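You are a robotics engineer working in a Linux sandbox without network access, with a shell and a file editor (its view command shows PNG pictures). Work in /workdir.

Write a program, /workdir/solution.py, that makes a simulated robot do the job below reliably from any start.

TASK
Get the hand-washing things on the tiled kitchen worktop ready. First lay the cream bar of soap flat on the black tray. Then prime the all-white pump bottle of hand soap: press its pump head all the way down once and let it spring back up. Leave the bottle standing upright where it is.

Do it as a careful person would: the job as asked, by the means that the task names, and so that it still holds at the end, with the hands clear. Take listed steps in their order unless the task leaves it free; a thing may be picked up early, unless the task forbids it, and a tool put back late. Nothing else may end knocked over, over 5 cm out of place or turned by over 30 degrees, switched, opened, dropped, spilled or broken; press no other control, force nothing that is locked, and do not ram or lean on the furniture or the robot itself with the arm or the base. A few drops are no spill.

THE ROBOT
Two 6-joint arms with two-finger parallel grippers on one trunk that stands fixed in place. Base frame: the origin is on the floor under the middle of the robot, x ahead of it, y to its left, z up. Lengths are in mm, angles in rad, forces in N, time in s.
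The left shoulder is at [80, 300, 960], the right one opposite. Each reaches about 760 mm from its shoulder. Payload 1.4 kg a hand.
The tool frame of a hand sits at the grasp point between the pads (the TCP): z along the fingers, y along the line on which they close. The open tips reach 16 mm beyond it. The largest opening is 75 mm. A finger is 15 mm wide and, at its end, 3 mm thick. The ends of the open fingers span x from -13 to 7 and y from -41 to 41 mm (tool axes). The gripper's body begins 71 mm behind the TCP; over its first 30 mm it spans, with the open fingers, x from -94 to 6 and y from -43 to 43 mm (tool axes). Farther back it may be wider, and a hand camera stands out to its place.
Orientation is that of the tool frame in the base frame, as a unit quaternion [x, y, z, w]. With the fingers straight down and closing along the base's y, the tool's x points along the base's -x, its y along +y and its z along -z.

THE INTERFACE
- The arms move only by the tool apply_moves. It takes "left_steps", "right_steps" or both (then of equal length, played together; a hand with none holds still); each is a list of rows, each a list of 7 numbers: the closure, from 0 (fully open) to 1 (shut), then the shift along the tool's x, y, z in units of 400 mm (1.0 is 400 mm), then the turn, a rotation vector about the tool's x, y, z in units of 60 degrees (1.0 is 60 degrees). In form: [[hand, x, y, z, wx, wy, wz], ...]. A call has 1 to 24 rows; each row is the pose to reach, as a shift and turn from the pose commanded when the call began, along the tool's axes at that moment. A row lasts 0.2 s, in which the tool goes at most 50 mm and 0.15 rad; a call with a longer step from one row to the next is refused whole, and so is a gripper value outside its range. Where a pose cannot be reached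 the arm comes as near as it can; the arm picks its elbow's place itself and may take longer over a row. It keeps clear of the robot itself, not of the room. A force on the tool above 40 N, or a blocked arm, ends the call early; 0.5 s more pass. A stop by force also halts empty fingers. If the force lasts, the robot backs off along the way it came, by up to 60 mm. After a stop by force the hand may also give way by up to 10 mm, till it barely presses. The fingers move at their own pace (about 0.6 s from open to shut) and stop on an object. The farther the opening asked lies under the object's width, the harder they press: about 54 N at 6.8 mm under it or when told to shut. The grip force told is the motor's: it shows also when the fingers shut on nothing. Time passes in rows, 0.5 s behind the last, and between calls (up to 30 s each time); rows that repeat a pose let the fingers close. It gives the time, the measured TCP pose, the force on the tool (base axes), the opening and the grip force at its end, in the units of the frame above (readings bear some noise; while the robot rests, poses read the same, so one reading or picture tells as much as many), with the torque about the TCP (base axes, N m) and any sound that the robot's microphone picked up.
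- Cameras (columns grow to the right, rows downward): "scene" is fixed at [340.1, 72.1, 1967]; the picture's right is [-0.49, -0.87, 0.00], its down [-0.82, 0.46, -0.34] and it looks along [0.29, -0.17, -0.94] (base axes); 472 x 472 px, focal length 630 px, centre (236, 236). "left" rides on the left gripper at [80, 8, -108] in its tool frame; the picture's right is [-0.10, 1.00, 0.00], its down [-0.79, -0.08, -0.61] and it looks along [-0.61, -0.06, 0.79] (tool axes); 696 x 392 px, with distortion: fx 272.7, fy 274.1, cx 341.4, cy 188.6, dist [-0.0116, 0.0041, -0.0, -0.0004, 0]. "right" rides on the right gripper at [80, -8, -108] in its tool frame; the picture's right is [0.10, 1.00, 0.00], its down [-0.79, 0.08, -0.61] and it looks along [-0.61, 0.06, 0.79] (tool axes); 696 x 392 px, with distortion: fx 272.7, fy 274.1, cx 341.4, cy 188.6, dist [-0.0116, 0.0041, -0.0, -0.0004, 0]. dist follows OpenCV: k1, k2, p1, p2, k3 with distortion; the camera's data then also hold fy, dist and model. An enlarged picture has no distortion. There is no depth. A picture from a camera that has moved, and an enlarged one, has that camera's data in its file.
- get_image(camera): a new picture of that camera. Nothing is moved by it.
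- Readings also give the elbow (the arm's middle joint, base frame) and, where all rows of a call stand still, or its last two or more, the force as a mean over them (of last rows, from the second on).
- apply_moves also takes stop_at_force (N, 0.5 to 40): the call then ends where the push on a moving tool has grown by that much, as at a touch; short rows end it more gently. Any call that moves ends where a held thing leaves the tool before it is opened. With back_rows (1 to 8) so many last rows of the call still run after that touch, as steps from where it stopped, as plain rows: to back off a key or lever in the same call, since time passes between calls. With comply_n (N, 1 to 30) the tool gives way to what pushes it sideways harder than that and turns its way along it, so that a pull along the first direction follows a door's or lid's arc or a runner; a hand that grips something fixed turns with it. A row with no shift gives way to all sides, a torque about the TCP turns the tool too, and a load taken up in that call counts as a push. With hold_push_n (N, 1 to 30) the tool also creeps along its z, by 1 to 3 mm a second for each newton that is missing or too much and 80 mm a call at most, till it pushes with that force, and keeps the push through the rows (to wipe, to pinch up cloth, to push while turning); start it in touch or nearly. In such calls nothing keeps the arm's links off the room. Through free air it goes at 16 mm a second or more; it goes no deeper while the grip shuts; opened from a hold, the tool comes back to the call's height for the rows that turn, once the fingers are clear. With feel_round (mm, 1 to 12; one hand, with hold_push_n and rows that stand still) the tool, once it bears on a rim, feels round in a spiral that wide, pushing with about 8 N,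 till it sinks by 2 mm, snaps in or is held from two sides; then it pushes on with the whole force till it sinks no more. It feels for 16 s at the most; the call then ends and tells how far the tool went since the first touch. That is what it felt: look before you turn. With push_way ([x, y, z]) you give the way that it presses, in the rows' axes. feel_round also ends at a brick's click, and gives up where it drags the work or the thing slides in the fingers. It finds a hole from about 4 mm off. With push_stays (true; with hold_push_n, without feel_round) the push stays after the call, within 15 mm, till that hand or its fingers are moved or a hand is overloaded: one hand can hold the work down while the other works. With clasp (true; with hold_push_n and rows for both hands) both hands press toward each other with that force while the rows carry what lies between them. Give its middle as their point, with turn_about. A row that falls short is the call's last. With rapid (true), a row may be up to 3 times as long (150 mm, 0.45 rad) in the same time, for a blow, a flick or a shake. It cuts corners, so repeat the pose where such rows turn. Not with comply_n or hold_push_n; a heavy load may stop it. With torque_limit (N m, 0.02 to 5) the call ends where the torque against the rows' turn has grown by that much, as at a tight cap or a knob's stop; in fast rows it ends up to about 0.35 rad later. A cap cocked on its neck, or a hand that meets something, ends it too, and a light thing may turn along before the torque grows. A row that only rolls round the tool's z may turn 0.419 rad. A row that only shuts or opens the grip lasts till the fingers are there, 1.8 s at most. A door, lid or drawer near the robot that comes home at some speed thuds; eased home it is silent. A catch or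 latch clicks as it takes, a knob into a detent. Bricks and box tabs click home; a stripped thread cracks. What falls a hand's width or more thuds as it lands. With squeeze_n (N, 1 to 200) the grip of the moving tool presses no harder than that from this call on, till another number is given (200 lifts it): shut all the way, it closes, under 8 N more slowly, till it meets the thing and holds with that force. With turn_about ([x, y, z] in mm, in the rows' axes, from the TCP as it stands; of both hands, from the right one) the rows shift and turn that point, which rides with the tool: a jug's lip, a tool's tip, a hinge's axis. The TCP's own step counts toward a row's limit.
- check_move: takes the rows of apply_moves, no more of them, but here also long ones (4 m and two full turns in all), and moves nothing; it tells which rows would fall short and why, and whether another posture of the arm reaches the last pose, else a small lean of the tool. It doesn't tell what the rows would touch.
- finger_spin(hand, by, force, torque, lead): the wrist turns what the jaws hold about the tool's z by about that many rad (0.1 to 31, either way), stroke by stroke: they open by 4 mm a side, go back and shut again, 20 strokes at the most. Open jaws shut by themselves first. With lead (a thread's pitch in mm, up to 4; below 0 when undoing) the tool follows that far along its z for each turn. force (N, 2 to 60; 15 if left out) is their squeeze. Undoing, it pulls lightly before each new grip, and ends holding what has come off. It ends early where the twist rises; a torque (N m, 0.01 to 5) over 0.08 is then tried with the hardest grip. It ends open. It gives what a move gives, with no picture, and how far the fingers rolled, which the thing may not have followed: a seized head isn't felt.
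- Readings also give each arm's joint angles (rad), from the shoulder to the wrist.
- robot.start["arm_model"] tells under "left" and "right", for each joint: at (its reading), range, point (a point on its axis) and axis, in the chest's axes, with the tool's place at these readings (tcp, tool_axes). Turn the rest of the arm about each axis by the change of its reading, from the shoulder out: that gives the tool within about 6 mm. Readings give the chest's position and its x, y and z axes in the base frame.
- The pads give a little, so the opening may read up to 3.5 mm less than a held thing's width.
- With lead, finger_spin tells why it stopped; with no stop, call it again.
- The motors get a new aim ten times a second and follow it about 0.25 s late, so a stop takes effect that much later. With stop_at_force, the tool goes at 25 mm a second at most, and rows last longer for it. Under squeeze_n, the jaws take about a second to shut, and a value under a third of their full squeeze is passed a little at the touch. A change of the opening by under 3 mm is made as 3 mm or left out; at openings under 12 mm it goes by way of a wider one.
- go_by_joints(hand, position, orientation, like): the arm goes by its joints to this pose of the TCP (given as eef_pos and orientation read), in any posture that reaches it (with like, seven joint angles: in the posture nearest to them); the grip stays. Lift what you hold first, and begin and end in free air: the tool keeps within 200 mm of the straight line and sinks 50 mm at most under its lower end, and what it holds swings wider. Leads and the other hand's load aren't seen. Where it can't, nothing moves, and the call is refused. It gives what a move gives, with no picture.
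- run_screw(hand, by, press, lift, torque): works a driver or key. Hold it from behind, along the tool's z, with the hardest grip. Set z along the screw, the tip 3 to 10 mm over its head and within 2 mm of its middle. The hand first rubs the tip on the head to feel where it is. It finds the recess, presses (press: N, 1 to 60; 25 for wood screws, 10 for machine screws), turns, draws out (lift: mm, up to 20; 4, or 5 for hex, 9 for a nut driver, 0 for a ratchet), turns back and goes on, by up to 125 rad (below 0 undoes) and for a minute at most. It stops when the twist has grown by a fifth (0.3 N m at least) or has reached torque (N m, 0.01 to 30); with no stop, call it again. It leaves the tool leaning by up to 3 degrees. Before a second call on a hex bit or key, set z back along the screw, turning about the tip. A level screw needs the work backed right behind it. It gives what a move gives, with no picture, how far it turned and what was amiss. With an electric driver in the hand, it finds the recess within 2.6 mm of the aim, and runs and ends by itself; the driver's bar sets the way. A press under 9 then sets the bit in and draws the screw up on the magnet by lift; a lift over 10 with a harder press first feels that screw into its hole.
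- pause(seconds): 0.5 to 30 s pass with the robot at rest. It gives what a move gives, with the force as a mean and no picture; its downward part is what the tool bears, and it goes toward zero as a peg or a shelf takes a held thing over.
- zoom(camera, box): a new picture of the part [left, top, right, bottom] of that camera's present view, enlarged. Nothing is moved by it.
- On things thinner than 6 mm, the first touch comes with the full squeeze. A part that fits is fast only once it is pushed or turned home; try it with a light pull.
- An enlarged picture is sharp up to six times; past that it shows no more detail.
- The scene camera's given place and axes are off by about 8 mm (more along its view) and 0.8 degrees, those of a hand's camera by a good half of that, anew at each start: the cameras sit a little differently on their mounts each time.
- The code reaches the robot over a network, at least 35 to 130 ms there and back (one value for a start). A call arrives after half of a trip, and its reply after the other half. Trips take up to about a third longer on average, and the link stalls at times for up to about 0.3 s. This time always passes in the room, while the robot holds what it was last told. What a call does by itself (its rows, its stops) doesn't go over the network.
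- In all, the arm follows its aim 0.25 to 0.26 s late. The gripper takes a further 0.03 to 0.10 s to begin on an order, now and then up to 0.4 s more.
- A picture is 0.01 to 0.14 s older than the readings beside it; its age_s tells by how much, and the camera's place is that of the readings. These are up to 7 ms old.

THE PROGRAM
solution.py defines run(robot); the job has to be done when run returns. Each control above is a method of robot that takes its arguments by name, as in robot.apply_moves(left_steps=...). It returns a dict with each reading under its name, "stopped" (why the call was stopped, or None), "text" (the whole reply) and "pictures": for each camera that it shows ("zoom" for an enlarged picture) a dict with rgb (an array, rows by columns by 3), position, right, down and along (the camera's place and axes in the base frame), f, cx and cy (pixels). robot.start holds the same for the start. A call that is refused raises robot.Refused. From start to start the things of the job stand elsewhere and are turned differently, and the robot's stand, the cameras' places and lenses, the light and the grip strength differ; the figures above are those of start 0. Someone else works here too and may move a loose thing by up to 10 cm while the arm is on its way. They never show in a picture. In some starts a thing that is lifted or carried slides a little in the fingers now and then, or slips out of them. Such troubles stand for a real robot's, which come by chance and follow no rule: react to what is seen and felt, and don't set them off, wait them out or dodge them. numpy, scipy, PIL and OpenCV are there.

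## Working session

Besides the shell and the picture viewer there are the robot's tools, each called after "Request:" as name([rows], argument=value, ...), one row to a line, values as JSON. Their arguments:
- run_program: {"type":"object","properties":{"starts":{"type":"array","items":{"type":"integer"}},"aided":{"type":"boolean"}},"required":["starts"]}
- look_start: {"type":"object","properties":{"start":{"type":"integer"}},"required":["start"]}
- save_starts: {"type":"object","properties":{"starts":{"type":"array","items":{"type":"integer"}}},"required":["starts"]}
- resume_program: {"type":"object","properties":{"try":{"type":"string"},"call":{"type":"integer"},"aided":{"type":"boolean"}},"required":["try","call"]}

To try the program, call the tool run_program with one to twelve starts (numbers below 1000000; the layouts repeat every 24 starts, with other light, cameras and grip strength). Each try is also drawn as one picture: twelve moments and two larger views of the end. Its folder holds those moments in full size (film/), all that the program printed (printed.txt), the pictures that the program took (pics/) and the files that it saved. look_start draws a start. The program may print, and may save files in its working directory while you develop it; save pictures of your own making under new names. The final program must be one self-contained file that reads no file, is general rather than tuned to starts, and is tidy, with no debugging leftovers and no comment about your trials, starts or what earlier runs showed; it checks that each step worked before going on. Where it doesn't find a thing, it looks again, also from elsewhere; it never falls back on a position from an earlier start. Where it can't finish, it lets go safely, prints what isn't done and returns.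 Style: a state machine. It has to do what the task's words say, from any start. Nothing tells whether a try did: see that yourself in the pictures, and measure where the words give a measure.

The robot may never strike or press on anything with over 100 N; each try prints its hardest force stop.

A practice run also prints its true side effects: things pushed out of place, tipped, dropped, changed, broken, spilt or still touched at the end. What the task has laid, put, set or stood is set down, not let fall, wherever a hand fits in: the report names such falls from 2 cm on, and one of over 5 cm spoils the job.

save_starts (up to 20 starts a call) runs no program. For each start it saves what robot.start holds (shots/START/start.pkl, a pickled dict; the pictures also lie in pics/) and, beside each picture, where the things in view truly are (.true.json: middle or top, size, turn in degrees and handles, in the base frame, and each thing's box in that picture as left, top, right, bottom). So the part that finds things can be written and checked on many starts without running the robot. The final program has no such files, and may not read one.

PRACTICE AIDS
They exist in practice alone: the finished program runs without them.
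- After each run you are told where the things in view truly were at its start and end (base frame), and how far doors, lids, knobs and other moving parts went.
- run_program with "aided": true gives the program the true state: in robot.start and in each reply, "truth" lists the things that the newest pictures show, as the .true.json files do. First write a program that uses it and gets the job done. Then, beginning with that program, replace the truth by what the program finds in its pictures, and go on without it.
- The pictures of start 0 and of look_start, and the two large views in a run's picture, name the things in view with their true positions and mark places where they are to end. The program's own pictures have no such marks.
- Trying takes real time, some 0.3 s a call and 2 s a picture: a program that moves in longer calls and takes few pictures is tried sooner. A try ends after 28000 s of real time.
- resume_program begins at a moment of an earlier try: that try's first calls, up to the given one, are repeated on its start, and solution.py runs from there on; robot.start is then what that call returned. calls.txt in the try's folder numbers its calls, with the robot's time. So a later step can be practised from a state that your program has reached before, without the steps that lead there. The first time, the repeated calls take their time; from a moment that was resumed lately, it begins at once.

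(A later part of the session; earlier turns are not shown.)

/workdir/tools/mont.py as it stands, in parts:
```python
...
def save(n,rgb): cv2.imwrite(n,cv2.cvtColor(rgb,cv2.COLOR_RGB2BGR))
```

View /workdir/runs/097_start16819/film.png

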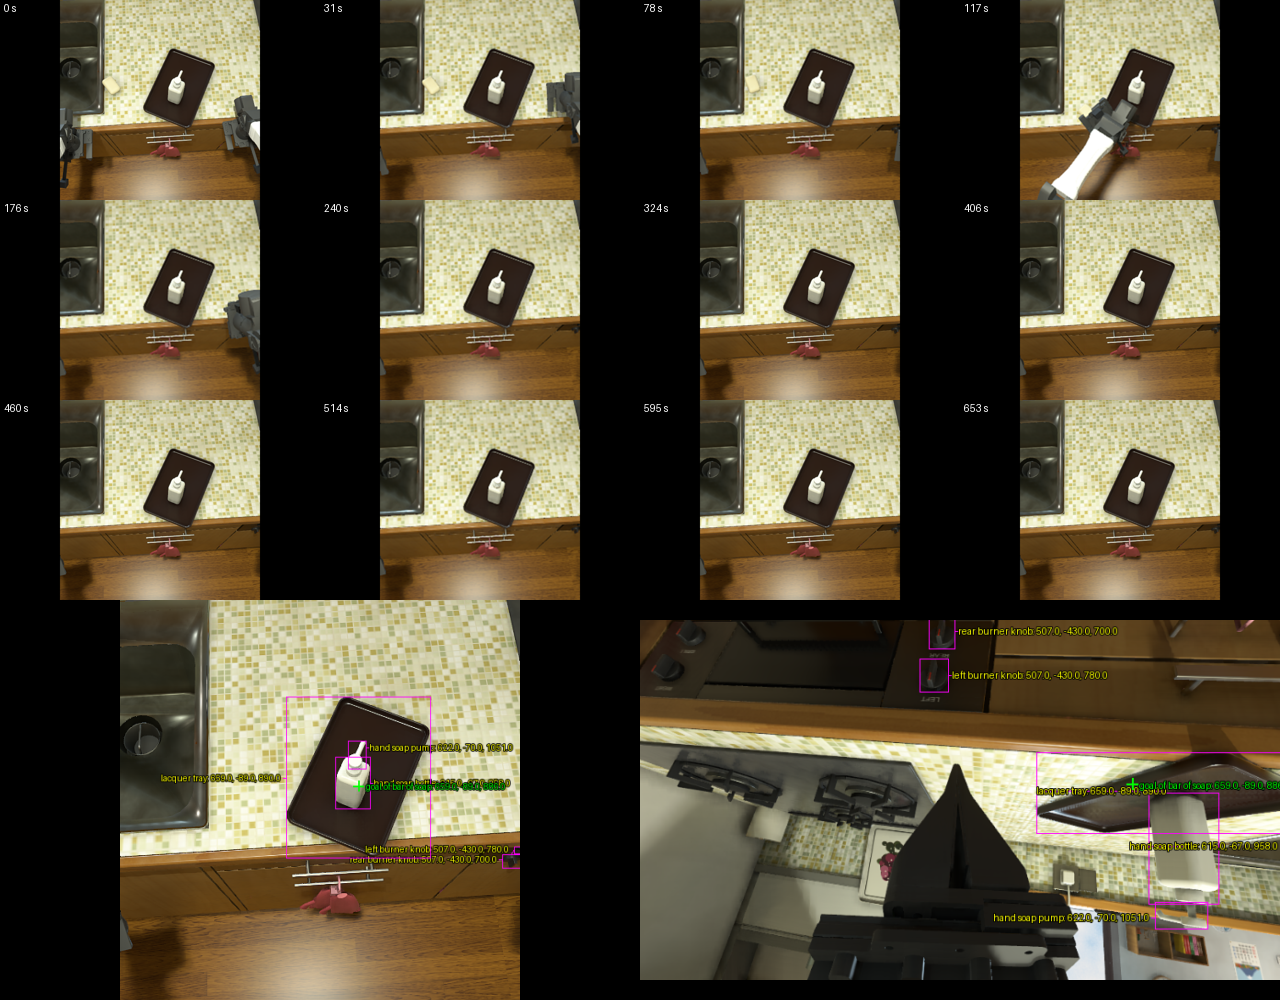

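```bash
cd /workdir && ls runs/097_start16819/pics | grep png | sed -n 48,110p | tr '\n' ' '; cat parts/p5_plan.py
```

```text
082_zoom.png 083_zoom.png 084_zoom.png 085_zoom.png 089_zoom.png 090_left.png 091_zoom.png 098_left.png 099_zoom.png 1001_right.png 1002_zoom.png 1003_zoom.png 1004_zoom.png 1006_right.png 1007_zoom.png 1008_zoom.png 1009_zoom.png 1012_scene.png 1013_zoom.png 1014_zoom.png 1015_zoom.png 1016_zoom.png 1017_zoom.png 1018_zoom.png 1019_zoom.png 1020_zoom.png 1021_zoom.png 1022_zoom.png 1023_zoom.png 1024_zoom.png 1025_zoom.png 1026_zoom.png 1027_zoom.png 1028_zoom.png 1029_zoom.png 102_left.png 1030_zoom.png 1031_zoom.png 1032_zoom.png 1033_zoom.png 1034_zoom.png 1035_zoom.png 1036_zoom.png 1038_left.png 1039_zoom.png 103_zoom.png 1040_zoom.png 1041_zoom.png 1043_left.png 1044_zoom.png 1045_zoom.png 1046_zoom.png 1050_right.png 1051_zoom.png 1052_zoom.png 1053_zoom.png 1055_right.png 1056_zoom.png 1057_zoom.png 1058_zoom.png 105_left.png 1061_scene.png 1062_zoom.png 

# ---------------------------------------------------------------- keeping clear

def both(a, b):
    """Signed distance from a solid bounded by two distances that stand square to each other."""
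    return np.hypot(np.maximum(a, 0), np.maximum(b, 0)) + np.minimum(np.maximum(a, b), 0)


@dataclass
class Layout:
    """Where the things are, each as (x, y, yaw), and the height of what the soap lies on."""
    tray: np.ndarray
    bottle: np.ndarray
    soap: np.ndarray = None
    soap_base: float = TOP

    def off_tray(self, points):
        return outside(local(self.tray, points), TRAY_HALF, TRAY_CORNER)

    def off_bottle(self, points):
        return outside(local(self.bottle, points), BOTTLE_HALF, 7)

    def gap(self, points, touching=()):
        """How far these points are from all things but those named, less a margin for each."""
        z = points[..., 2]
        tray, axis = self.off_tray(points), np.linalg.norm(points[..., :2] - self.bottle[:2], axis=-1)
        gaps = {'top': both(FRONT - 20 - points[..., 0], z - TOP) - 1,
                'floor': both(tray, z - TRAY_FLOOR) - 1,
                'rim': both(np.abs(tray + 3) - 3, z - TRAY_RIM) - 2,
                'bottle': both(self.off_bottle(points), z - TRAY_FLOOR - BOTTLE_HEIGHT - 10) - 10,
                'pump': both(axis - SPOUT - 4, np.abs(z - HEAD + 15) - 15) - 8}
        if self.soap is not None:
            gaps['soap'] = both(outside(local(self.soap, points), SOAP_HALF - 9, 1),
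                                np.abs(z - self.soap_base - SOAP_HEIGHT / 2) - 3) - 9 - 4
        return np.min([gap for name, gap in gaps.items() if name not in touching], 0)

    def clearance(self, arm, poses, balls, touching=()):
        """The least gap of the hand and the forearm in each of these poses."""
        p, R, joints, _ = arm.kinematics.chain(arm.joints(poses))
        shares = np.linspace(0.4, 1, 4)[:, None]
        forearm = joints[..., 2:3, :] * (1 - shares) + joints[..., 3:4, :] * shares
        centres = np.concatenate([p[..., None, :] + balls[:, :3] @ transposed(R), forearm], -2) + arm.base_offset()
        return (self.gap(centres, touching) - np.r_[balls[:, 3], np.full(4, FOREARM_RADIUS)]).min(-1)


def soap_outline(places):
    corners = outline(SOAP_HALF, SOAP_CORNER, steps=3)
    return placed(np.asarray(places)[..., None, :], np.r_[corners, (corners[2::3] + np.roll(corners[::3], -1, 0)) / 2])


def strain(arm, poses):
    """A cost for poses near the end of the arm's reach; infinite beyond it."""
    slack = arm.kinematics.slack(arm.joints(poses))
    return np.where(slack > 0.04, 14 * np.maximum(0.24 - slack, 0), np.inf)


def cheapest(costs, further, batch=100):
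    """The index and total of the least cost, with further(indices) added to it; or (None, inf)."""
    order = np.argsort(costs)[:np.isfinite(costs).sum()]
    best, least = None, np.inf
    for first in range(0, len(order), batch):
        indices = order[first:first + batch]
        if costs[indices[0]] >= least:
            break
        totals = costs[indices] + further(indices)
        if totals.min() < least:
            best, least = indices[totals.argmin()], totals.min()
    return best, least


def crowding(clearance, wanted):
    return np.where(clearance >= 0, 3 * np.maximum(1 - clearance / wanted, 0), np.inf)


LOW_THINGS = ['top', 'floor', 'rim', 'soap']
SWINGS = np.radians([0, -4, 4])
DISTANCES = np.arange(780, 399, -20)
CARRY_DISTANCES = np.r_[780:560:-20, 560:399:-10]
SAFE_FRONT = FRONT + 30  # soap that slips from the fingers behind this line stays on the worktop
PASSING = 100.0  # how far before the bottle's axis the fingers carry the soap past it


def brink(x):
    """A cost for carrying the soap this near the worktop's front edge."""
    return np.clip(SAFE_FRONT - x, 0, 60) ** 2 / 45


def withdrawn(arm, poses, distance, swing=0.0):
    """The poses drawn in toward the shoulder to at most this distance, and swung round it."""
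    bearing = arm.kinematics.bearing(poses) + swing
    points = np.minimum(arm.kinematics.distance(poses), distance)[..., None] * level(bearing)
    return poses_at(points + arm.kinematics.base * [1, 1, 0] + poses[..., :3] * UP,
                    poses[..., 3] + swing, poses[..., 4], poses[..., 5])


def way_out(arm, layout, poses, balls):
    """The gap to the bottle in the best lane by which the hand can be drawn in from each of these poses."""
    lanes = withdrawn(arm, poses[:, None, None], DISTANCES, SWINGS[:, None])
    return layout.clearance(arm, lanes, balls, LOW_THINGS).min(-1).max(-1)


def find_route(arm, layout, goal, hold=None):
    """Poses that lead the hand to the goal round the bottle; with the soap, low and over the worktop."""
    start, balls = arm.pose(), hand_balls(arm.opening) if hold is None else hold.balls(arm.opening)
    distance, rise, along_edge, first, last = combinations(
        *((CARRY_DISTANCES, [0], [0, 1]) if hold else (DISTANCES, [0, 25, 60, 120], [0])), SWINGS, SWINGS)

    def lane(end, swing):
        limit = distance / np.where(along_edge, np.cos(arm.kinematics.bearing(end) + swing), 1)
        return [withdrawn(arm, raised(end, rise), reach, swing) for reach in (np.inf, limit)]

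    routes = np.stack(np.broadcast_arrays(start, *lane(start, first), *lane(goal, last)[::-1], goal), 1)
    least_gap = min(layout.clearance(arm, np.array([start, goal]), balls, LOW_THINGS).min(), 0) - 1

    def further(k):
        poses = np.array([line(route, 14) for route in routes[k]])
        apart = np.min([np.linalg.norm(poses[..., :3] - end[:3], axis=-1) for end in (start, goal)], 0)
        beside = layout.clearance(arm, poses, balls, LOW_THINGS)
        gaps = beside if hold else layout.clearance(arm, poses, balls)
        costs = np.maximum(np.minimum(0.5 * apart, 15 if hold else 30) - gaps, 0).max(1)
        if hold:
            over_tray = np.clip(-layout.off_tray(poses) / 20, 0, 1)
            costs += (brink(poses[..., 0]) * (1 - over_tray)).max(1)
        stretched = (arm.kinematics.slack(arm.joints(poses)) < 0) & (apart > 20)
        return np.where((beside < least_gap).any(1), np.inf, costs + 30 * stretched.any(1))

    best, _ = cheapest(np.linalg.norm(np.diff(routes[..., :3], axis=1), axis=-1).sum(1) / 100, further, 40)
    if best is None:
        raise Trouble(f'there is no way for the {arm.hand} arm')
    return routes[best, 1:]


# ---------------------------------------------------------------- planning the moves

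LOOKOUT_BOXES = [[left, 0, left + 300, 170] for left in (60, 198, 336)]


def plan_lookouts(arm):
    """Poses before the worktop's edge from which the hand's camera looks over it, under the fingers."""
    tips = [[FRONT - 50, y * np.sign(arm.kinematics.base[1]), TOP + 190] for y in (220, 80)]
    return poses_at(np.array(tips), arm.kinematics.bearing(np.array(tips)), 32 * DEG)


def plan_survey(arm, layout, tiles):
    """Poses well clear of everything from which the hand's camera sees many tiles, the best first."""
    bearing, distance, tilt = combinations(np.arange(-45, 46, 5) * DEG, np.arange(500, 621, 20), np.radians([25, 35]))
    tips = arm.kinematics.base * [1, 1, 0] + distance[:, None] * level(bearing) + (TOP + 75) * UP
    poses = poses_at(tips, bearing, tilt)
    poses = poses[(strain(arm, poses) == 0) & (layout.clearance(arm, poses, hand_balls(OPENING)) > 45)]
    points = tiles.points[::12, ::12].reshape(-1, 3)
    points = points[tiles.room(points) > 15]
    counts = []
    for p, R in zip(*tool_frame(poses)):
        view = arm.first_view.moved(p + R @ arm.camera_place, R @ arm.first_view.R)
        counts.append(tiles.in_sight(view, points).sum())
    return poses[np.argsort(counts)[::-1]]


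@dataclass
class Hold:
    """How the soap is held: the fingers' tilt, and their tips' place along it and above its underside."""
    tilt: float
    along: float
    cost: float
    height: float = 5.0

    def poses(self, places, base, skew=0.0, lean=0.0):
        """The poses that hold the soap at these places; their yaw points away from the arm."""
        tips = placed(places, np.array([self.along, 0, self.height])) + np.multiply.outer(base, UP)
        return poses_at(tips, places[..., 2] + skew, self.tilt + lean)

    def balls(self, opening):
        """The hand with the soap in it."""
        soap = np.transpose(combinations([-25, 0, 25], [-12, 12], [12])) - [self.along, 0, self.height]
        return np.r_[hand_balls(opening), np.c_[soap @ attitude(0, self.tilt) + TIP, np.full(6, 13)]]


HOLDS = [Hold(36 * DEG, -3, 0), Hold(28 * DEG, -3, 0), Hold(42 * DEG, -4, 0.5), Hold(20 * DEG, -2, 1),
         Hold(46 * DEG, -8, 2), Hold(48 * DEG, -14, 4), Hold(49 * DEG, -19, 7)]


def drawn_back(poses, distance):
    """The poses drawn back along the fingers."""
    back = -distance * tool_frame(poses)[1][..., 2]
    return poses + np.concatenate([back, 0 * back], -1)


def plan_grasp(arm, layout, hold):
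    """The pose in which this arm takes the soap with this hold, and its cost."""
    bearing = arm.kinematics.bearing(layout.soap)
    skew, rise = combinations(np.radians([0, -6, 6, -12, 12]), [0, 3, 6, 10, 14])
    place = np.r_[layout.soap[:2], bearing + half_turns(layout.soap[2] - bearing)]
    poses = hold.poses(np.tile(place, (len(skew), 1)), layout.soap_base + rise, skew)
    balls = hand_balls(OPENING)

    def further(k):
        gaps = [layout.clearance(arm, drawn_back(poses[k], back), balls, ['soap']) for back in (0, 20, 50)]
        lane = way_out(arm, layout, raised(poses[k], 30), hold.balls(OPENING))
        return crowding(np.min(gaps, 0), 1) + crowding(lane, 8)

    costs = hold.cost + (skew / (7 * DEG)) ** 2 + rise + strain(arm, poses)
    on_rim = np.ptp(np.sign(layout.off_tray(soap_outline(place)) + 3)) > 0
    best, cost = cheapest(np.where(on_rim | (rise <= 3), costs, np.inf), further)
    return (None if best is None else poses[best]), cost


def plan_put(arm, layout, hold, places, base, costs):
    """The best of these places to lay the held soap down at: the pose, the place and the cost."""
    options = [(0, 0), (0, 3), (4, 0), (4, 4), (7, 5), (9, 9)]
    lean, rise = np.repeat(options, len(places), 0).T
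    places, costs = np.tile(places, (len(options), 1)), np.tile(costs, len(options))
    poses = hold.poses(places, base + rise, lean=lean * DEG)
    opening = 2 * SOAP_HALF[1] + LEEWAY - 1

    def further(k):
        gaps = [layout.clearance(arm, moved, hand_balls(opening), ['soap', 'floor'])
                for moved in (poses[k], raised(poses[k], 30), drawn_back(poses[k], 50))]
        costs = crowding(np.min(gaps, 0), 3)
        free = np.isfinite(costs)
        costs[free] += crowding(way_out(arm, layout, raised(poses[k][free], 30), hold.balls(opening)), 8)
        return costs

    best, cost = cheapest(costs + 0.7 * lean + 0.5 * rise + strain(arm, raised(poses, 10)), further)
    return (None, None, cost) if best is None else (poses[best], places[best], cost)


def places_before(arm, points, turns):
    """Soap places at these points, turned by each of these angles from the arm's bearing."""
    yaws = arm.kinematics.bearing(points)[:, None] + turns
    return np.c_[np.repeat(points[:, :2], len(turns), 0), yaws.ravel()]


def plan_put_on_tray(arm, layout, hold):
    """A place clear of the rim and the bottle, to which the soap need not be carried along the worktop's edge."""
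    points = placed(layout.tray, np.transpose(combinations(np.arange(-117, 118, 6), np.arange(-66, 67, 4), [0])))
    places = places_before(arm, points[arm.kinematics.distance(points) < 750], np.arange(-40, 41, 10) * DEG)
    edges = soap_outline(places)
    inside = -layout.off_tray(edges).max(-1, initial=-np.inf) - TRAY_WALL
    apart = layout.off_bottle(edges).min(-1, initial=np.inf)
    costs = np.maximum(20 - inside, 0) ** 2 / 25 + np.maximum(40 - apart, 0) ** 2 / 130
    costs += np.linalg.norm(places[:, :2] - layout.soap[:2], axis=1) / 200
    bearing = arm.kinematics.bearing
    past_bottle = (bearing(places) > bearing(layout.bottle)) != (bearing(layout.soap) > bearing(layout.bottle))
    costs += past_bottle * brink(layout.bottle[0] - PASSING)
    usable = (inside > 2) & (apart > 6)
    return plan_put(arm, layout, hold, places[usable], TRAY_FLOOR, costs[usable])


class Handiness:
    """Judges how well the soap lies for being taken: in mm beyond an easy reach, so less is better."""
    TURNS = np.arange(0, 91, 5) * DEG

    def __init__(self, arms, layout, tiles):
        self.arms, self.layout, self.tiles = arms, layout, tiles
        tray_costs = [min(hold.cost + plan_put_on_tray(arm, layout, hold)[2] for hold in HOLDS[2::2]) for arm in arms]
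        if not np.isfinite(min(tray_costs)):
            raise OutOfReach('no place on the tray is within reach')
        self.placers = [arm for arm, cost in zip(arms, tray_costs) if cost <= min(tray_costs) + 6]
        kinematics, distances = arms[0].kinematics, np.arange(350, 760, 2.0)
        turns, distance = np.meshgrid(self.TURNS, distances, indexing='ij')
        places = np.dstack([kinematics.base[0] + distance, kinematics.base[1] + 0 * distance, turns])
        slack = kinematics.slack(kinematics.inverse(*tool_frame(HOLDS[4].poses(places, TOP))))
        self.reach = np.where(slack > 0.1, distance, distances[0]).max(1)

    def overreach(self, arm, places):
        """How far the soap lies beyond where this arm takes it easily, turned as it is."""
        turned = np.abs(half_turns(places[..., 2] - arm.kinematics.bearing(places)))
        return arm.kinematics.distance(places) - np.interp(turned, self.TURNS, self.reach)

    def hindrance(self, arm, places):
        """How much the tray is in the way of the hand, which lies low on the arm's side of the soap."""
        hand = places - 110 * level(arm.kinematics.bearing(places))
        return np.clip(70 - self.layout.off_tray(hand), 0, 60) * np.clip(self.overreach(arm, places) / 80, 0.2, 1)

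    def room(self, places):
        """How far the soap lies from the tray and from the ends of the tiles."""
        edges = soap_outline(places)
        return np.minimum(self.tiles.room(edges), self.layout.off_tray(edges)).min(-1)

    def __call__(self, places, arms):
        costs = [np.maximum(self.overreach(arm, places), -35) + self.hindrance(arm, places)
                 + 12 * (arm not in self.placers) for arm in arms]
        beside_tray = self.layout.off_tray(soap_outline(places)).min(-1)
        return np.min(costs, 0) + np.maximum(25 - beside_tray, 0)


def plan_put_on_tiles(arm, layout, hold, handiness):
    """A place on the tiles from which an arm that reaches the tray can take the soap."""
    points = np.transpose(combinations(np.arange(FRONT + 30, 700, 10), np.arange(-330, 330, 10), [0]))
    places = places_before(arm, points, np.arange(-60, 61, 10) * DEG)
    room = handiness.room(places)
    places, room = places[room > 8], room[room > 8]
    costs = (handiness(places, handiness.placers) + 35) / 5 + np.maximum(25 - room, 0) / 5
    costs += np.linalg.norm(places[:, :2] - layout.soap[:2], axis=1) / 200
    return plan_put(arm, layout, hold, places, TOP, costs)


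DRAG_FORCE = 4.5
RESTING_FORCE = 3.2  # an arm that ends a move far off its aim counts as blocked
DRAG_FRICTION = 1.3
DRAG_LENGTHS = np.arange(20, 161, 10.0)


def top_edges(soap):
    """Points along the four rounded edges of the soap's top, the headings they face, and their way to a corner."""
    half = SOAP_HALF - 7.5
    sides = [(k * np.pi / 2, half[k % 2], along, half[1 - k % 2] - abs(along)) for k in range(4)
             for along in np.linspace(-1, 1, 17 if k % 2 else 7) * (half[1 - k % 2] - 4)]
    facing, out, along, to_corner = np.transpose(sides)
    points = apply(turn(2, facing), np.c_[out, along, np.full(len(out), TOP + SOAP_HEIGHT)])
    return placed(soap, points), facing + soap[2], to_corner


def hooks(arm, layout):
    """Poses with the lower of the shut fingers sloping down over a far edge of the soap.

    Gives the poses, the points of the edge, the headings in which those face, and costs.
    """
    points, facings, to_corner = top_edges(layout.soap)
    edge, swing, tilt, roll, beyond = combinations(range(len(points)), np.arange(-35, 36, 5) * DEG,
                                                   np.arange(54, 77, 2) * DEG, np.radians([-84, 84]), [16, 11, 7, 4])
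    heading = arm.kinematics.bearing(layout.soap) + swing
    contact = np.c_[np.full(len(edge), UNDERSIDE), -np.sign(roll) * (1.4 + TAPER * beyond), TIP[2] - beyond]
    poses = poses_at(points[edge] + apply(attitude(heading, tilt, roll), TIP - contact), heading, tilt, roll)
    across = np.cos(facings[edge] - heading)
    slope = (np.pi / 2 - tilt - TAPER) / np.maximum(across, 0.3)
    costs = (np.maximum(0.33 - slope, 0) / 0.06) ** 2 + ((16 - beyond) / 3) ** 2 + 6 * (1 - across) + strain(arm, poses)
    costs += np.maximum(7 - to_corner[edge], 0) ** 2
    usable = (across > 0.35) & np.isfinite(costs)
    return poses[usable], points[edge][usable], facings[edge][usable], costs[usable]


def plan_drag(arm, layout, handiness):
    """The drag that leaves the soap handiest: first pose, last pose and cost."""
    soap, balls = layout.soap, hand_balls(0)
    poses, points, facings, costs = hooks(arm, layout)
    usable = layout.clearance(arm, raised(poses, -3), balls, ['soap']) >= 0
    poses, points, facings, costs = poses[usable], points[usable], facings[usable], costs[usable]
    headings = np.arange(0, 360, 10) * DEG
    shifts = DRAG_LENGTHS[:, None] * level(headings)[:, None]
    cramped = np.maximum.accumulate(np.maximum(min(handiness.room(soap) - 1, 10) - handiness.room(soap + shifts), 0), 1)
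    outcomes = handiness(soap + shifts, handiness.arms) + 10 * cramped + 0.06 * DRAG_LENGTHS
    outcomes[outcomes > max(handiness(soap, handiness.arms) - 5, 30)] = np.inf
    slant = np.abs((headings - facings[:, None]) % (2 * np.pi) - np.pi)
    aside = local(np.c_[np.tile(soap[:2], (len(headings), 1)), headings], points[:, None])[..., 1]
    costs = np.where(slant < 36 * DEG, costs[:, None] + (slant / (12 * DEG)) ** 2 + (aside / 8) ** 2, np.inf)
    costs = 2 * costs[..., None] + outcomes

    def ends(k):
        hook, heading, length = np.unravel_index(k, costs.shape)
        return poses[hook], poses[hook] + np.pad(shifts[heading, length], [(0, 0)] * np.ndim(k) + [(0, 3)])

    def further(k):
        first, last = ends(k)
        way = first + np.multiply.outer(np.linspace(0, 1, 7), last - first)
        costs = 2 * crowding(layout.clearance(arm, raised(way, -3), balls, ['soap']).min(0), 6)
        costs += np.where(np.isfinite(strain(arm, way)).all(0), 0, np.inf)
        free = np.isfinite(costs)
        for end in first[free], last[free]:
            costs[free] += crowding(way_out(arm, layout, raised(end, 20), balls), 8)
        return costs

    best, cost = cheapest(costs.ravel(), further, 300)
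    return (None, None, cost) if best is None else (*ends(best), cost)


def steady_force(arm, q, contact):
    """The force that the soft joints can keep up on the pump; one that stays farther off its aim counts as blocked."""
    shoulder, wrist = np.moveaxis(np.abs(arm.kinematics.give(q, 1.0, contact)[..., [1, 3]]), -1, 0)
    shoulder_lead, wrist_lead = 0.172, np.interp(wrist, [0.016, 0.025], [0.38, 0.42])
    return np.minimum(PRESS_FORCE, np.minimum(shoulder_lead / shoulder, wrist_lead / wrist))


def plan_press(arm, layout, head):
    """The pose with the fingers lying flat across the pump head, and its cost.

    The nearer the wrist is to the pump, the harder the hand can press; so the fingers reach
    well past the head, and come from the side if the arm is long enough for that.
    """
    swing, tilt, beyond = combinations(np.arange(-55, 56, 5), np.arange(88, 97, 2), np.arange(0, 39, 2))
    contact = np.c_[np.full(len(tilt), UNDERSIDE), 0 * tilt, TIP[2] - beyond]
    heading = arm.kinematics.bearing(head) + swing * DEG
    poses = poses_at(head + apply(attitude(heading, tilt * DEG), TIP - contact), heading, tilt * DEG)
    poses = raised(poses, PUMP_RADIUS * np.abs(tilt - 90) * DEG)
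    weak = (PRESS_FORCE - steady_force(arm, arm.joints(poses), contact)) ** 2 / 7
    costs = weak + (swing / 50) ** 2 + ((tilt - 88) / 6) ** 2 + ((beyond - 30) / 16) ** 2
    costs += strain(arm, raised(poses, 8))
    balls = hand_balls(PRESS_OPENING)

    def further(k):
        stops = raised(poses[k], -PUMP_STROKE), raised(drawn_back(poses[k], 110), 15)
        gaps = [layout.clearance(arm, stop, balls, ['pump']) for stop in stops]
        return crowding(np.min(gaps, 0), 15) + strain(arm, stops[1])

    best, cost = cheapest(costs, further)
    return (None if best is None else poses[best]), cost
```

```bash
cd /workdir && python3 - <<'E'
import glob,re,json
from PIL import Image,ImageDraw
fs=sorted(glob.glob('runs/097_start16819/pics/*.png'),key=lambda f:int(f.split('/')[-1].split('_')[0]))
sel=[f for f in fs if 95<=int(f.split('/')[-1].split('_')[0])<=166]
print([f.split('/')[-1] for f in sel])
keep=[f for f in sel if 'zoom' not in f or int(f.split('/')[-1].split('_')[0]) in (99,103,106,116,117,135,137,139,141,143,149,150,152,153,154)]
W=400;H=300
im=Image.new('RGB',(W*4,H*((len(keep)+3)//4)))
for i,f in enumerate(keep):
    a=Image.open(f).convert('RGB'); a.thumbnail((W,H)); d=ImageDraw.Draw(a); d.text((3,3),f.split('/')[-1],fill=(255,0,0)); im.paste(a,((i%4)*W,(i//4)*H))
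im.save('view/f16819.png'); print(im.size)
E
```

```text
['098_left.png', '099_zoom.png', '102_left.png', '103_zoom.png', '105_left.png', '106_zoom.png', '108_left.png', '117_left.png', '118_zoom.png', '125_scene.png', '126_zoom.png', '127_zoom.png', '128_zoom.png', '129_zoom.png', '130_zoom.png', '131_zoom.png', '132_zoom.png', '136_zoom.png', '138_zoom.png', '140_zoom.png', '142_zoom.png', '143_right.png', '144_zoom.png', '150_right.png', '151_zoom.png', '154_right.png', '155_zoom.png', '162_scene.png', '163_zoom.png', '164_zoom.png', '165_zoom.png', '166_zoom.png']
(1600, 1200)
```

View /workdir/view/f16819.png

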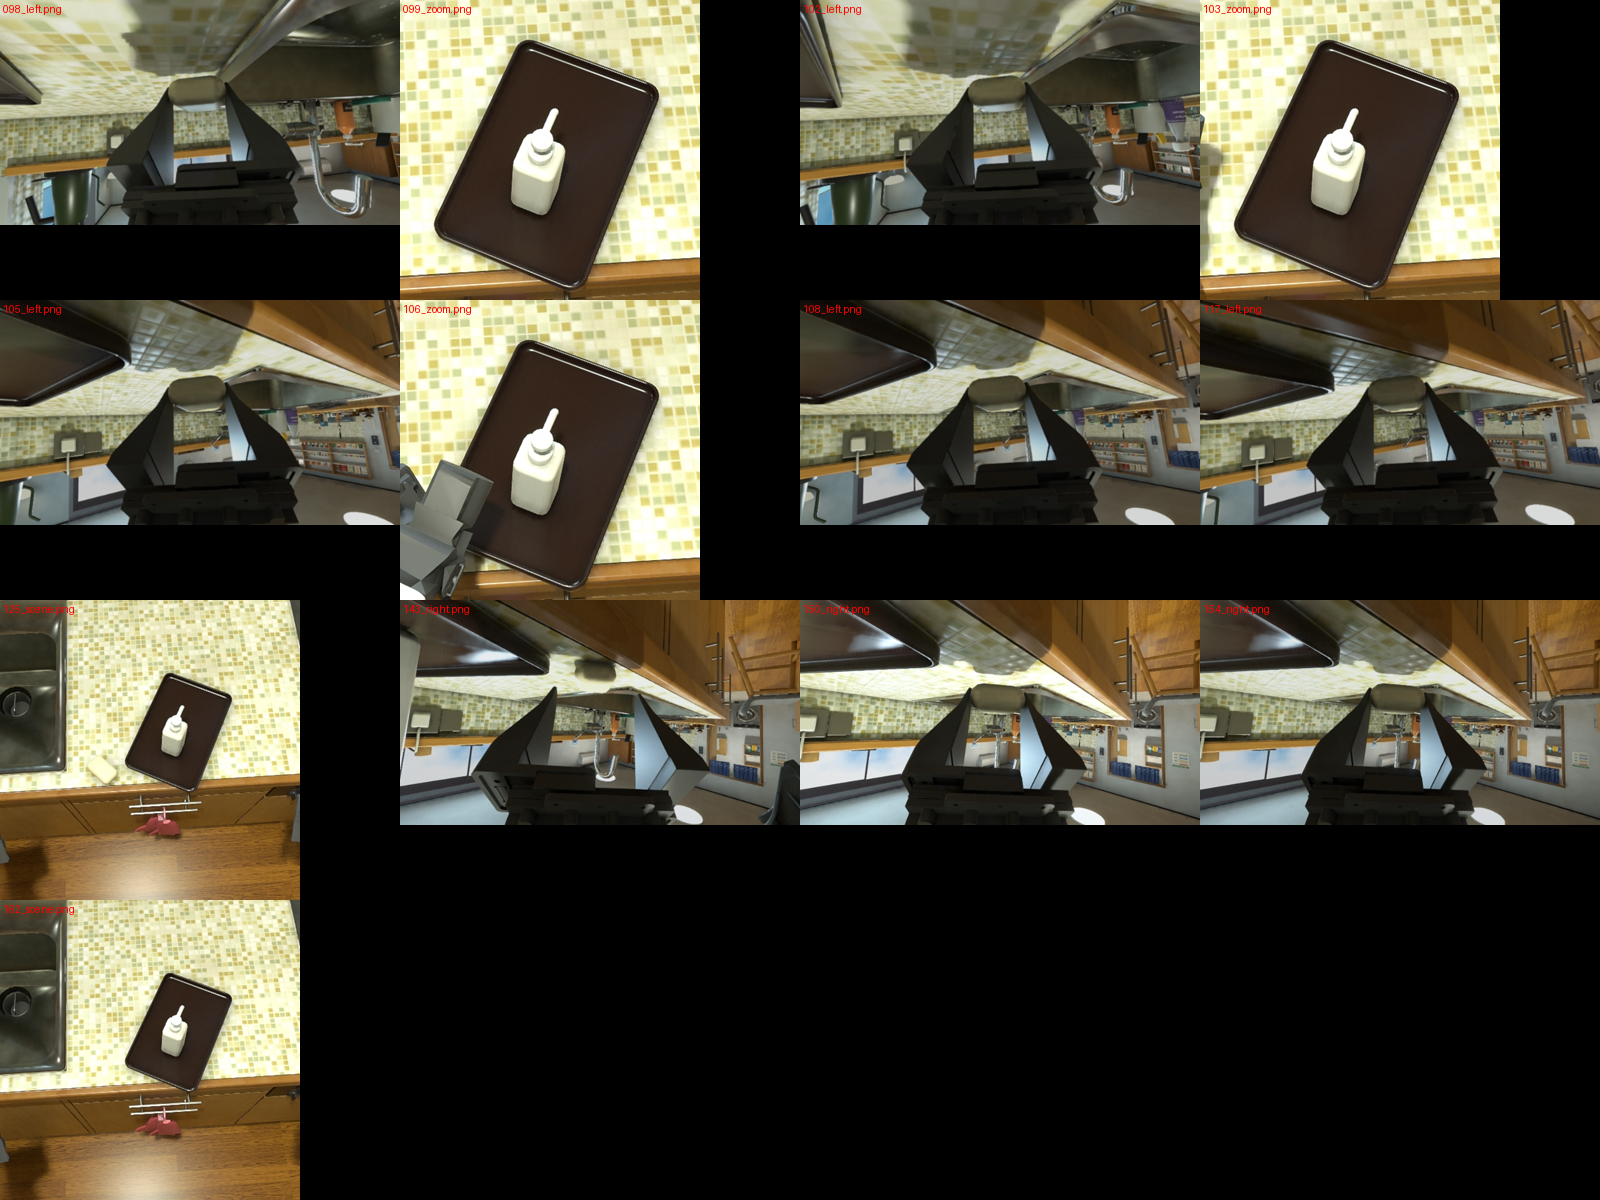

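```bash
cd /workdir && sed -n 1,75p parts/p1_base.py && sed -n 60,200p parts/p6_job.py; ls tools shots | head -120 | tr '\n' ' '
```

```text
"""Lay the bar of soap flat on the tray, then prime the pump bottle with one full stroke.

Places are kept in the frame of the overhead camera. Each arm is tied to that frame by
finding the worktop's tile pattern in its own camera. Lengths are in mm, angles in rad.
"""
import copy
import itertools
from dataclasses import dataclass, replace

import cv2
import numpy as np
from scipy.optimize import least_squares, minimize
from scipy.spatial.transform import Rotation

DEG = np.pi / 180
UP = np.array([0.0, 0.0, 1.0])

# The worktop and the things on it.
TOP = 880.0
FRONT = 520.0
BACK = 1000.0
SOAP_HALF = np.array([37.5, 24.0])
SOAP_HEIGHT = 24.0
SOAP_CORNER = 10.0
SOAP_WEIGHT = 0.8
TRAY_HALF = np.array([150.0, 100.0])
TRAY_CORNER = 18.0
TRAY_FLOOR = TOP + 5
TRAY_RIM = TOP + 18
TRAY_WALL = 6.0
BOTTLE_HALF = np.array([25.0, 25.0])
BOTTLE_HEIGHT = 120.0
PUMP_HEIGHT = 172.0
PUMP_RADIUS = 11.5
SPOUT = 45.0
PUMP_STROKE = 13.0
HEAD = TRAY_FLOOR + PUMP_HEIGHT
MOVED = 10.0  # a thing seen farther than this from its place has been moved
SLID = 5.0  # soap seen to hang lower than its hold by more than this has slid in the fingers
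TOUCH_FORCE = 2.5
PRESS_FORCE = 25.0
PRESS_OPENING = 8.0

# The arm: links from the shoulder to the wrist, and places in the tool frame.
LINKS = np.array([[0.0, 0.0, 264.0], [-60.0, 0.0, 245.0], [0.0, 0.0, 74.0]])
SHOULDER = np.array([20.0, 0.0, 0.0])
WRIST_TO_TCP = np.array([44.0, 0.0, 166.0])
STIFFNESS = np.array([80e3, 80e3, 80e3, 10e3, 10e3, 10e3])  # N mm / rad
PLAY = np.radians([0.22, 0.87, 0.5, 0.37, 0.2, 0.22])  # how far friction keeps a joint behind its aim
LEAST_BEND = 0.34  # a straighter arm truly reaches no farther, and strays from its readings
SAG = 0.1  # the empty hand hangs as if it bore so many newtons
TIP = np.array([3.0, 0.0, 16.0])
UNDERSIDE = 7.0  # the x of the fingers' flat side
TAPER = 0.17  # the slope of a finger's outer side near its tip
OPENING = 75.0


class Trouble(Exception):
    """A step did not work out."""


class NotInSight(Trouble):
    """A thing was not found."""


class OutOfReach(Trouble):
    """No arm can get at a thing."""


# ---------------------------------------------------------------- geometry

def turn(axis, angle):
    """Rotation matrices about the x (0), y (1) or z (2) axis."""
    angle = np.asarray(angle, float)
    i, j = (axis + 1) % 3, (axis + 2) % 3
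                return place
        raise NotInSight('no upright bottle is in sight')

    def find_things(self, others=(), balls=NO_BALLS):
        """The tray's and the bottle's places, from above, where these balls hide a part, or in other views."""
        views = [self.whole().behind(balls), *others]
        tray = self.find_tray(views, balls)
        return tray, self.find_bottle(views, tray, balls)

    def confirms(self, layout, balls):
        """Whether the tray and the bottle are still in their places, as far as they can be seen."""
        view = self.around(np.r_[layout.tray[:2], TOP + 40], 190).behind(balls)
        tray, _, merit = fit_tray(view, layout.tray)
        note('watch', tray - layout.tray, merit, share_in_sight(view, TRAY_SHAPE, layout.tray, TOP))
        if merit < 0.4 or shift(tray, layout.tray) > MOVED:
            return False
        share = share_in_sight(view, BOTTLE_SHAPE, layout.bottle, TRAY_FLOOR)
        bottle, merit = fit_bottle(view, layout.tray, layout.bottle)
        note('     ', bottle - layout.bottle, merit, share)
        return share < 0.25 or merit > 0.5 and shift(bottle, layout.bottle, 0) < MOVED

    def find_soap(self, layout, tiles, views, guesses=()):
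        """The soap's place and the height of what it lies on, or None."""
        def base(place):
            return TRAY_FLOOR if layout.off_tray(place) < 0 else TOP

        def possible(place, view):
            lies = layout.off_tray(place) < 10 or tiles.room(place[None])[0] > 0
            return lies and layout.off_bottle(place) > 20 and view.scale(np.r_[place[:2], TOP]) > 0.8

        bottle = np.array([[*layout.bottle[:2], TRAY_FLOOR + z, 34] for z in range(20, 161, 20)])
        found = [(score, place, view) for view in views for score, place in soap_places(view) if possible(place, view)]
        found = sorted(found, key=lambda f: -f[0])[:6] + [(0, guess, views[0].behind(bottle)) for guess in guesses]
        fits = [(*fit_soap(view, place, base(place)), view) for _, place, view in found]
        fits = [(place, merit, view) for place, merit, view in fits if merit > 0.2 and possible(place, view)]
        for place, _, view in sorted(fits, key=lambda fit: -fit[1])[:2]:
            view = self.closer(view, np.r_[place[:2], TOP + 12], 80, bottle)
            place, merit = fit_soap(view, place, base(place), shift=3)
            share = share_in_sight(view, SOAP_SHAPE, place, base(place))
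            note('found', place, merit, share)
            if merit > 0.42 + 0.2 * (1 - share) and share > 0.4 and possible(place, view):
                return place, base(place)
        return None


class Pump:
    """The middle of the pump head's top, as the pictures from a hand tell it ever better."""

    def __init__(self, bottle):
        self.head, self.doubt = np.r_[bottle[:2], HEAD], np.diag([5.0, 5.0, 12.0]) ** 2
        self.yaw, self.contact = bottle[2], None

    def direction(self, view):
        seen, merit = fit_pump(view, self.head, self.yaw)
        note('pump', seen - self.head, merit)
        if merit < 0.33:
            raise Trouble('the pump head is not where it was')
        return (seen - view.p) / np.linalg.norm(seen - view.p)

    def sight(self, view):
        """Draw the estimate toward the line of sight; a wide miss puts the earlier sightings in doubt."""
        ray = self.direction(view)
        across = np.eye(3) - np.outer(ray, ray)
        miss = across @ (view.p - self.head)
        doubt = self.doubt + (2 + max(np.linalg.norm(miss) - 4, 0) ** 2) * np.eye(3)
        self.doubt = np.linalg.inv(np.linalg.inv(doubt) + across)
        self.head = self.head + self.doubt @ miss

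    def under_fingers(self, arm):
        """Where the head lies under the fingers that rest on it, in the tool frame."""
        p, R = arm.calibration.frame(arm.q)
        ray = self.direction(arm.picture()) @ R
        self.contact = arm.camera_place + ray * (UNDERSIDE - arm.camera_place[0]) / min(ray[0], -0.1)
        self.head = p + R @ self.contact + UP
        return self.contact


# ---------------------------------------------------------------- the job

MOST_STEPS = 160
MOST_TROUBLES = 20


def note(*a):
    pass


def shift(place, former, radius=100):
    """How far a thing has moved, counting its turn at this radius."""
    return np.linalg.norm(place[:2] - former[:2]) + radius * abs(half_turns(place[2] - former[2]))


class Job:
    """The state machine: each state is a method that gives the next state."""

    def __init__(self, robot):
        self.robot = robot
        self.arms = [Arm(robot, 'left'), Arm(robot, 'right')]
        self.overhead = Overhead(robot)
        self.tiles = self.layout = self.handiness = None
        self.arm = self.hold = self.pump = self.goal = self.trouble = None
        self.side_views = []
        self.soap_laid = self.pressed = self.primed = False

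    def run(self):
        state, steps, troubles = self.prepare, 0, 0
        while state is not None:
            steps += 1
            if steps > MOST_STEPS or troubles > MOST_TROUBLES:
                state = self.give_up
            try:
                state = state()
            except (Trouble, self.robot.Refused, ValueError, cv2.error) as trouble:
                print(f'{state.__name__}: {trouble}')
                self.trouble, troubles = trouble, troubles + (4 if isinstance(trouble, OutOfReach) else 1)
                state = None if state == self.give_up else self.recover
        if not self.soap_laid:
            print('Not done: the soap is not known to lie flat on the tray.')
        if not self.primed:
            print('Not done: the pump is not known to be primed.')

    # States

    def prepare(self):
        """Take both hands out of the overhead camera's view, and size up their own cameras."""
        rows = [[0, 0, 0, -rise / 400, 0, 0, 0] for rise in (20, 40, 60, 80)]
        self.robot.apply_moves(left_steps=rows, right_steps=rows)
        for arm in self.arms:
            arm.go_home()
            arm.find_fingers()
        return self.survey

    def survey(self):
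        """Find the tray, the bottle and the soap, and see what is left to do."""
        overhead, former, others, self.side_views = self.overhead, self.layout, self.side_views, []
        if former is None:
            overhead.find_distance(others)
        layout, found = Layout(*overhead.find_things(others)), None
        if former and shift(layout.tray, former.tray) < MOVED:
            view = overhead.around(np.r_[former.soap[:2], TOP], 130)
            found = overhead.find_soap(layout, self.tiles, [view], [former.soap])
shots: 0 1 10 1000 1001 1002 1003 1004 1005 1006 1007 1008 1009 1010 1011 1012 1013 1014 1015 1016 1017 1018 1019 1020 1021 1022 1023 1024 1025 1026 1027 1028 1029 1030 1031 1032 1033 1034 1035 1036 1037 1038 1039 1040 1041 1042 1043 1044 1045 1046 1047 1048 1049 1050 1051 1052 1053 1054 1055 1056 1057 1058 1059 1060 1061 1062 1063 1064 1065 1066 1067 1068 1069 1070 1071 1072 1073 1074 1075 1076 1077 1078 1079 1080 1081 1082 1083 1084 1085 1086 1087 1088 1089 1090 1091 1092 1093 1094 1095 1096 1097 1098 1099 11 1100 1101 1102 1103 1104 1105 1106 1107 1108 1109 1110 1111 1112 1113 1114 
```

```bash
cd /workdir && ls -t tools | tr '\n' ' '; echo; for f in $(ls -t tools/*.py | head -40); do grep -l "find_route" $f; done; cat tools/sol_dev.py; ls runs/*/log.pkl | wc -l
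```

```text
surveymargin.py dragblk.py traycand.npy traycand.py f12005.py presscmp.py blk9.py blk8.py blk7.py blk6.py blk5.py strokes.pkl blk4.py puddles.pkl sat2.py sat.py puddle2.py drip.py puddle.py held_fit2.py held_fit.py held_set.py slide.py path.py sides.py edge.py need.py margins.py traytest2.py t5.py traytest.npy traytest.py trayset.pkl trayset.py t2441.py blk3.py blk2.py blk.py d13.py d12.py d11.py d10.py d9.py d8.py views.pkl d7.py moved.py mc.py d6.py d5.py d4.py jobs d3.py d2.py d1.py job.pkl replay.py btest.py z2.py bshape.py zshow.py ztest.py bnew.py bshow.py btruth.pkl bstat.py wtest.pkl wtest.py mont.py glare.py shots.py rp.py summ.py plantest.py dragtest.py pushset.pkl a_.py e_.py pushtest.py far9.py lag.npy lag2.py lagfit.py pushfit.py soapcand.py soap.npy soapneg.py soapfit.pkl soapfit.py soapset.pkl soapset.py reach.py e1.py t1.py sag.py pumpview.py pumptest.py pumpset.pkl pumpset.py after.py soaptest.py exp_press.py presstest.py sp.py pv.py off.py sol_dev.py ed.py ov.py layouts.pkl cal.py fric.py lg.py puttest.py ffit.py ftest.py lay.py vtest.py data.py fitjoint.py regtest.py 
tools/edge.py
import sys
sys.path.insert(0,'/workdir')
import dev
def run(robot):
    dev.run(robot)
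293
```

```bash
cd /workdir && cat tools/edge.py tools/sides.py tools/lay.py; cat tools/mc.py | head -80; cat dev.py | head -120
```

```text
from plantest import *
import main
from multiprocessing import Pool
def carry(a,L,h,p,pp):
    lifted=raised(p,TRAY_RIM+h.height+15-p[2]); q,o=a.q,a.opening
    a.q,a.opening=a.joints(lifted),48
    try: R=find_route(a,L,np.r_[pp[:2],lifted[2],pp[3:]],h)
    except Trouble: a.q,a.opening=q,o; return 'NO WAY',999
    P=line([lifted,*R],40); C=P[:,:3]-h.along*level(P[:,3])
    ds=np.r_[0,np.linalg.norm(np.diff(C[:,:2],axis=0),axis=1)]
    off=L.off_tray(C)>-10
    gap=L.clearance(a,P,h.balls(48),LOW_THINGS).min()
    a.q,a.opening=q,o
    near=ds[off&(C[:,0]<545)].sum()
    return 'len %.0f minx %.0f near %.0f gap %.0f'%(ds.sum(),C[off,0].min(initial=999),near,gap),near
def one(s):
    arms,tiles,L=setup(s); out=f'{s}: '; tot=0; t=time.time()
    for it in range(9):
        try: H=Handiness(arms,L,tiles)
        except Trouble as e: out+=str(e); break
        G=[(c,a,h,p) for a in arms for h in HOLDS for p,c in [plan_grasp(a,L,h)] if p is not None]
        F=sorted([(c+c2,a,h,p,pp,pl) for c,a,h,p in G if a in H.placers for pp,pl,c2 in [plan_put_on_tray(a,L,h)] if pp is not None],key=lambda x:x[0])
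        if F:
            c,a,h,p,pp,pl=F[0]; txt,n=carry(a,L,h,p,pp); e=soap_outline(pl); tot+=n
            out+=f'| {a.hand[0]} tray c{c:.1f} {L.soap[:2]}->{pl[:2]} in {-L.off_tray(e).max()-6:.0f} ap {L.off_bottle(e).min():.0f} z{pp[2]:.0f} {txt}'; break
        G=sorted([(c+c2,a,h,p,pp,pl) for c,a,h,p in G for pp,pl,c2 in [plan_put_on_tiles(a,L,h,H)] if pp is not None],key=lambda x:x[0])
        if G:
            c,a,h,p,pp,pl=G[0]; txt,n=carry(a,L,h,p,pp); tot+=n; out+=f'| {a.hand[0]} relay {txt.split(" gap")[0].split(" ",2)[-1]}'; L.soap=pl; continue
        f,l,c,a=min([(*plan_drag(a,L,H),a) for a in arms],key=lambda x:x[2])
        if f is None: out+='| no drag'; break
        L.soap=L.soap+np.r_[(l-f)[:2]*0.95,0]; out+='| drag'
    return out,tot
if __name__=='__main__':
    with Pool(6) as p: R=p.map(one,range(24))
    for o,t in R: print(o)
    print('total near',sum(t for o,t in R))
from plantest import *
import main
from multiprocessing import Pool
def put_side(arm,layout,hold,side):
    points = placed(layout.tray, np.transpose(combinations(np.arange(-117, 118, 6), np.arange(-66, 67, 4), [0])))
    places = places_before(arm, points[arm.kinematics.distance(points) < 750], np.arange(-40, 41, 10) * DEG)
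    edges = soap_outline(places)
    inside = -layout.off_tray(edges).max(-1, initial=-np.inf) - TRAY_WALL
    apart = layout.off_bottle(edges).min(-1, initial=np.inf)
    costs = np.maximum(20 - inside, 0) ** 2 / 25 + np.maximum(40 - apart, 0) ** 2 / 130
    usable = (inside > 2) & (apart > 6) & ((arm.kinematics.bearing(places)-arm.kinematics.bearing(layout.bottle))*side>0)
    return plan_put(arm, layout, hold, places[usable], TRAY_FLOOR, costs[usable])
def one(s):
    arms,tiles,L=setup(s); o=f'{s} tray {L.tray*D} bottle {L.bottle[:2]}'
    for a in arms:
        for side in (1,-1):
            r=[(h.cost+c,h,p,pl) for h in HOLDS[::2] for p,pl,c in [put_side(a,L,h,side)]]; c,h,p,pl=min(r,key=lambda x:x[0])
            if p is not None:
                e=soap_outline(pl); o+=f' | {a.hand[0]}{side:+d} {c:.0f} {pl[:2]} in {-L.off_tray(e).max()-6:.0f} ap {L.off_bottle(e).min():.0f} z{p[2]:.0f}'
    return o
if __name__=='__main__':
    with Pool(2) as p:
        for o in p.map(one,[s for s in range(24) if LAY[s]['bottle'][0]<690]): print(o)
import sys; sys.path[:0]=['/workdir','/workdir/tools']
from data import *
import pickle
out=[]
for s in range(24):
    d=load(s);T=d['T'];so=T['bar of soap'];tr=T['lacquer tray'];b=T.get('hand soap bottle',dict(centre=T['hand soap pump']['handles'][0],yaw=0));p=T['hand soap pump']
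    out.append(dict(soap=np.r_[so['centre'][:2],np.radians(so['yaw'])],tray=np.r_[tr['centre'][:2],np.radians(tr['yaw'])],bottle=np.r_[b['centre'][:2],np.radians(b['yaw'])],spout=np.array(p['centre'][:2])-p['handles'][0][:2]))
    c=np.array(so['centre'][:2]);txt=''
    for sy in(300,-300):
        v=c-[60,sy];txt+=' r%3d mis%4d'%(np.hypot(*v),(so['yaw']-np.degrees(np.arctan2(v[1],v[0]))+90)%180-90)
    print(s,'soap %d %d %d'%(*c,so['yaw']),txt,'| tray %d %d %d'%(*tr['centre'][:2],tr['yaw']),'| b %d %d'%tuple(b['centre'][:2]))
pickle.dump(out,open('/workdir/tools/layouts.pkl','wb'))
from plantest import *
from multiprocessing import Pool
def shifted(arms,rng,sd=10):
    for a in arms:
        o=np.r_[rng.normal(0,sd),rng.normal(0,sd*0.7),0]; a.base_offset=(lambda o=o:o)
def one(s):
    arms,tiles,L=setup(s); d=[a.kinematics.distance(L.soap) for a in arms]
    out=f'{s} '+' '.join('%.0f/%.0f'%(a.kinematics.distance(L.soap),half_turns(L.soap[2]-a.kinematics.bearing(L.soap))/DEG) for a in arms)
    if min(d)<715: return out
    H=Handiness(arms,L,tiles); rng=np.random.default_rng(s); r=[]
    for k in range(30):
        shifted(arms,rng); r.append(min(plan_drag(a,L,H)[2] for a in arms))
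    return out+f'  no plan {np.isinf(r).sum()}/30'
if __name__=='__main__':
    for o in Pool(2).imap(one,[8,9,14]): print(o,flush=True)
"""Development wrapper: runs main.py, logs every call and state to files."""
import sys,pickle,time,traceback
import numpy as np
import main
np.set_printoptions(precision=1,suppress=True,linewidth=220)
LOG=[]; P6=np.array([1,1,1,1/main.DEG,1/main.DEG,1/main.DEG]); D=np.array([1,1,1/main.DEG])
def say(*a):
    with open('trace.txt','a') as f: print(*a,file=f)
class Spy:
    def __init__(s,r): s._r=r; s.start=r.start; s.Refused=r.Refused; s.n=0; s.truth={t['name']:t for t in r.start.get('truth') or []}; s.last=r.start
    def __getattr__(s,k):
        f=getattr(s._r,k)
        def g(**kw):
            r=f(**kw); s.n+=1; s.last=r
            for t in r.get('truth') or []: s.truth[t['name']]=t
            LOG.append(('call',k,kw,r))
            if r.get('stopped'): say('   STOP',s.n,r['stopped'][:110])
            snd=[f'{x}:{r[x]}' for x in r if 'sound' in x or 'hear' in x or 'short' in x]
            if snd: say('   ',s.n,snd)
            return r
        return g
def wrap(cls,name,after):
    f=getattr(cls,name)
    def g(s,*a,**k):
        r=f(s,*a,**k); after(s,r,*a,**k); return r
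    g.__name__=name; setattr(cls,name,g)
def tr(spy,n):
    t=spy.truth.get(n); return None if t is None else np.r_[t['centre'],t.get('yaw',0),t.get('tilt',0)]
def install(spy):
    A=main.Arm; J=main.Job
    f0=A.send
    def send(s,aims,**o):
        q0,a0=s.q.copy(),s.aim.copy(); r=f0(s,aims,**o); LOG.append(('send',s.hand,q0,a0,aims,s.q.copy(),r)); return r
    A.send=send
    f1=A.look
    def look(s,tiles):
        p0=s.pose(); t=time.time(); ok=f1(s,tiles); LOG.append(('look',s.hand,s.q.copy(),ok,None,None,spy.n,s.pose()))
        say('   look',spy.n,s.hand,ok,'pose',s.pose()*P6,'moved',(s.pose()-p0)*P6,'%.1fs'%(time.time()-t)); return ok
    A.look=look
    f2=A.picture
    def picture(s,box=None):
        v=f2(s,box); LOG.append(('pic',s.hand,s.q.copy(),v.p,v.R,spy.n,s.pose())); return v
    A.picture=picture
    f3=A.settle
    def settle(s,pose,*a,**k):
        e0=(s.pose()-pose)[:3]; n=spy.n; r=f3(s,pose,*a,**k); say('   settle',spy.n,e0,'->',(s.pose()-pose)*P6,spy.n-n); return r
    A.settle=settle
    wrap(A,'grip',lambda s,r,c,**k: say('   grip',spy.n,s.hand,round(c,2),s.opening))
    for name in STATES:
        def mk(name):
            f=getattr(J,name)
            def g(s):
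                t=time.time(); say('>',name,spy.n,s.arm.hand if s.arm else '',(s.hold if name=='pick' else ''),*([np.reshape(s.goal,(-1,6))*P6] if name in('pick','drag','put') else [s.goal*P6] if name=='press' else []))
                if s.layout: LOG.append(('state',name,spy.n,main.copy.deepcopy(s.layout),s.goal))
                try: r=f(s)
                except (main.Trouble,spy.Refused) as e: say('  TROUBLE',e); raise
                if name=='survey':
                    L=s.layout; say('   soap',L.soap*D,'tray',L.tray*D,'bottle',L.bottle*D,'| true',tr(spy,'bar of soap'),tr(spy,'lacquer tray'),tr(spy,'hand soap bottle'),'%.0fs'%(time.time()-t))
                return r
            g.__name__=name; setattr(J,name,g)
        if hasattr(J,name): mk(name)
STATES=['prepare','survey','choose','push','drag','pick','carry','put','press','touch','aim','calibrate','recover','search','give_up']
def run(robot,fn=None):
    spy=Spy(robot); install(spy); LOG.append(('start',robot.start))
    main.say=say
    def note(*a):
        say('   ',spy.n,*[(x*P6 if len(x)==6 else x*D if a[0]!='pump' else x) if isinstance(x,np.ndarray) else round(float(x),2) if isinstance(x,(float,np.floating)) else x for x in a])
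    main.note=note
    try: (fn or main.run)(spy)
    except Exception: say(traceback.format_exc()); print(traceback.format_exc()[-400:])
    finally: pickle.dump(LOG,open('log.pkl','wb'))
```

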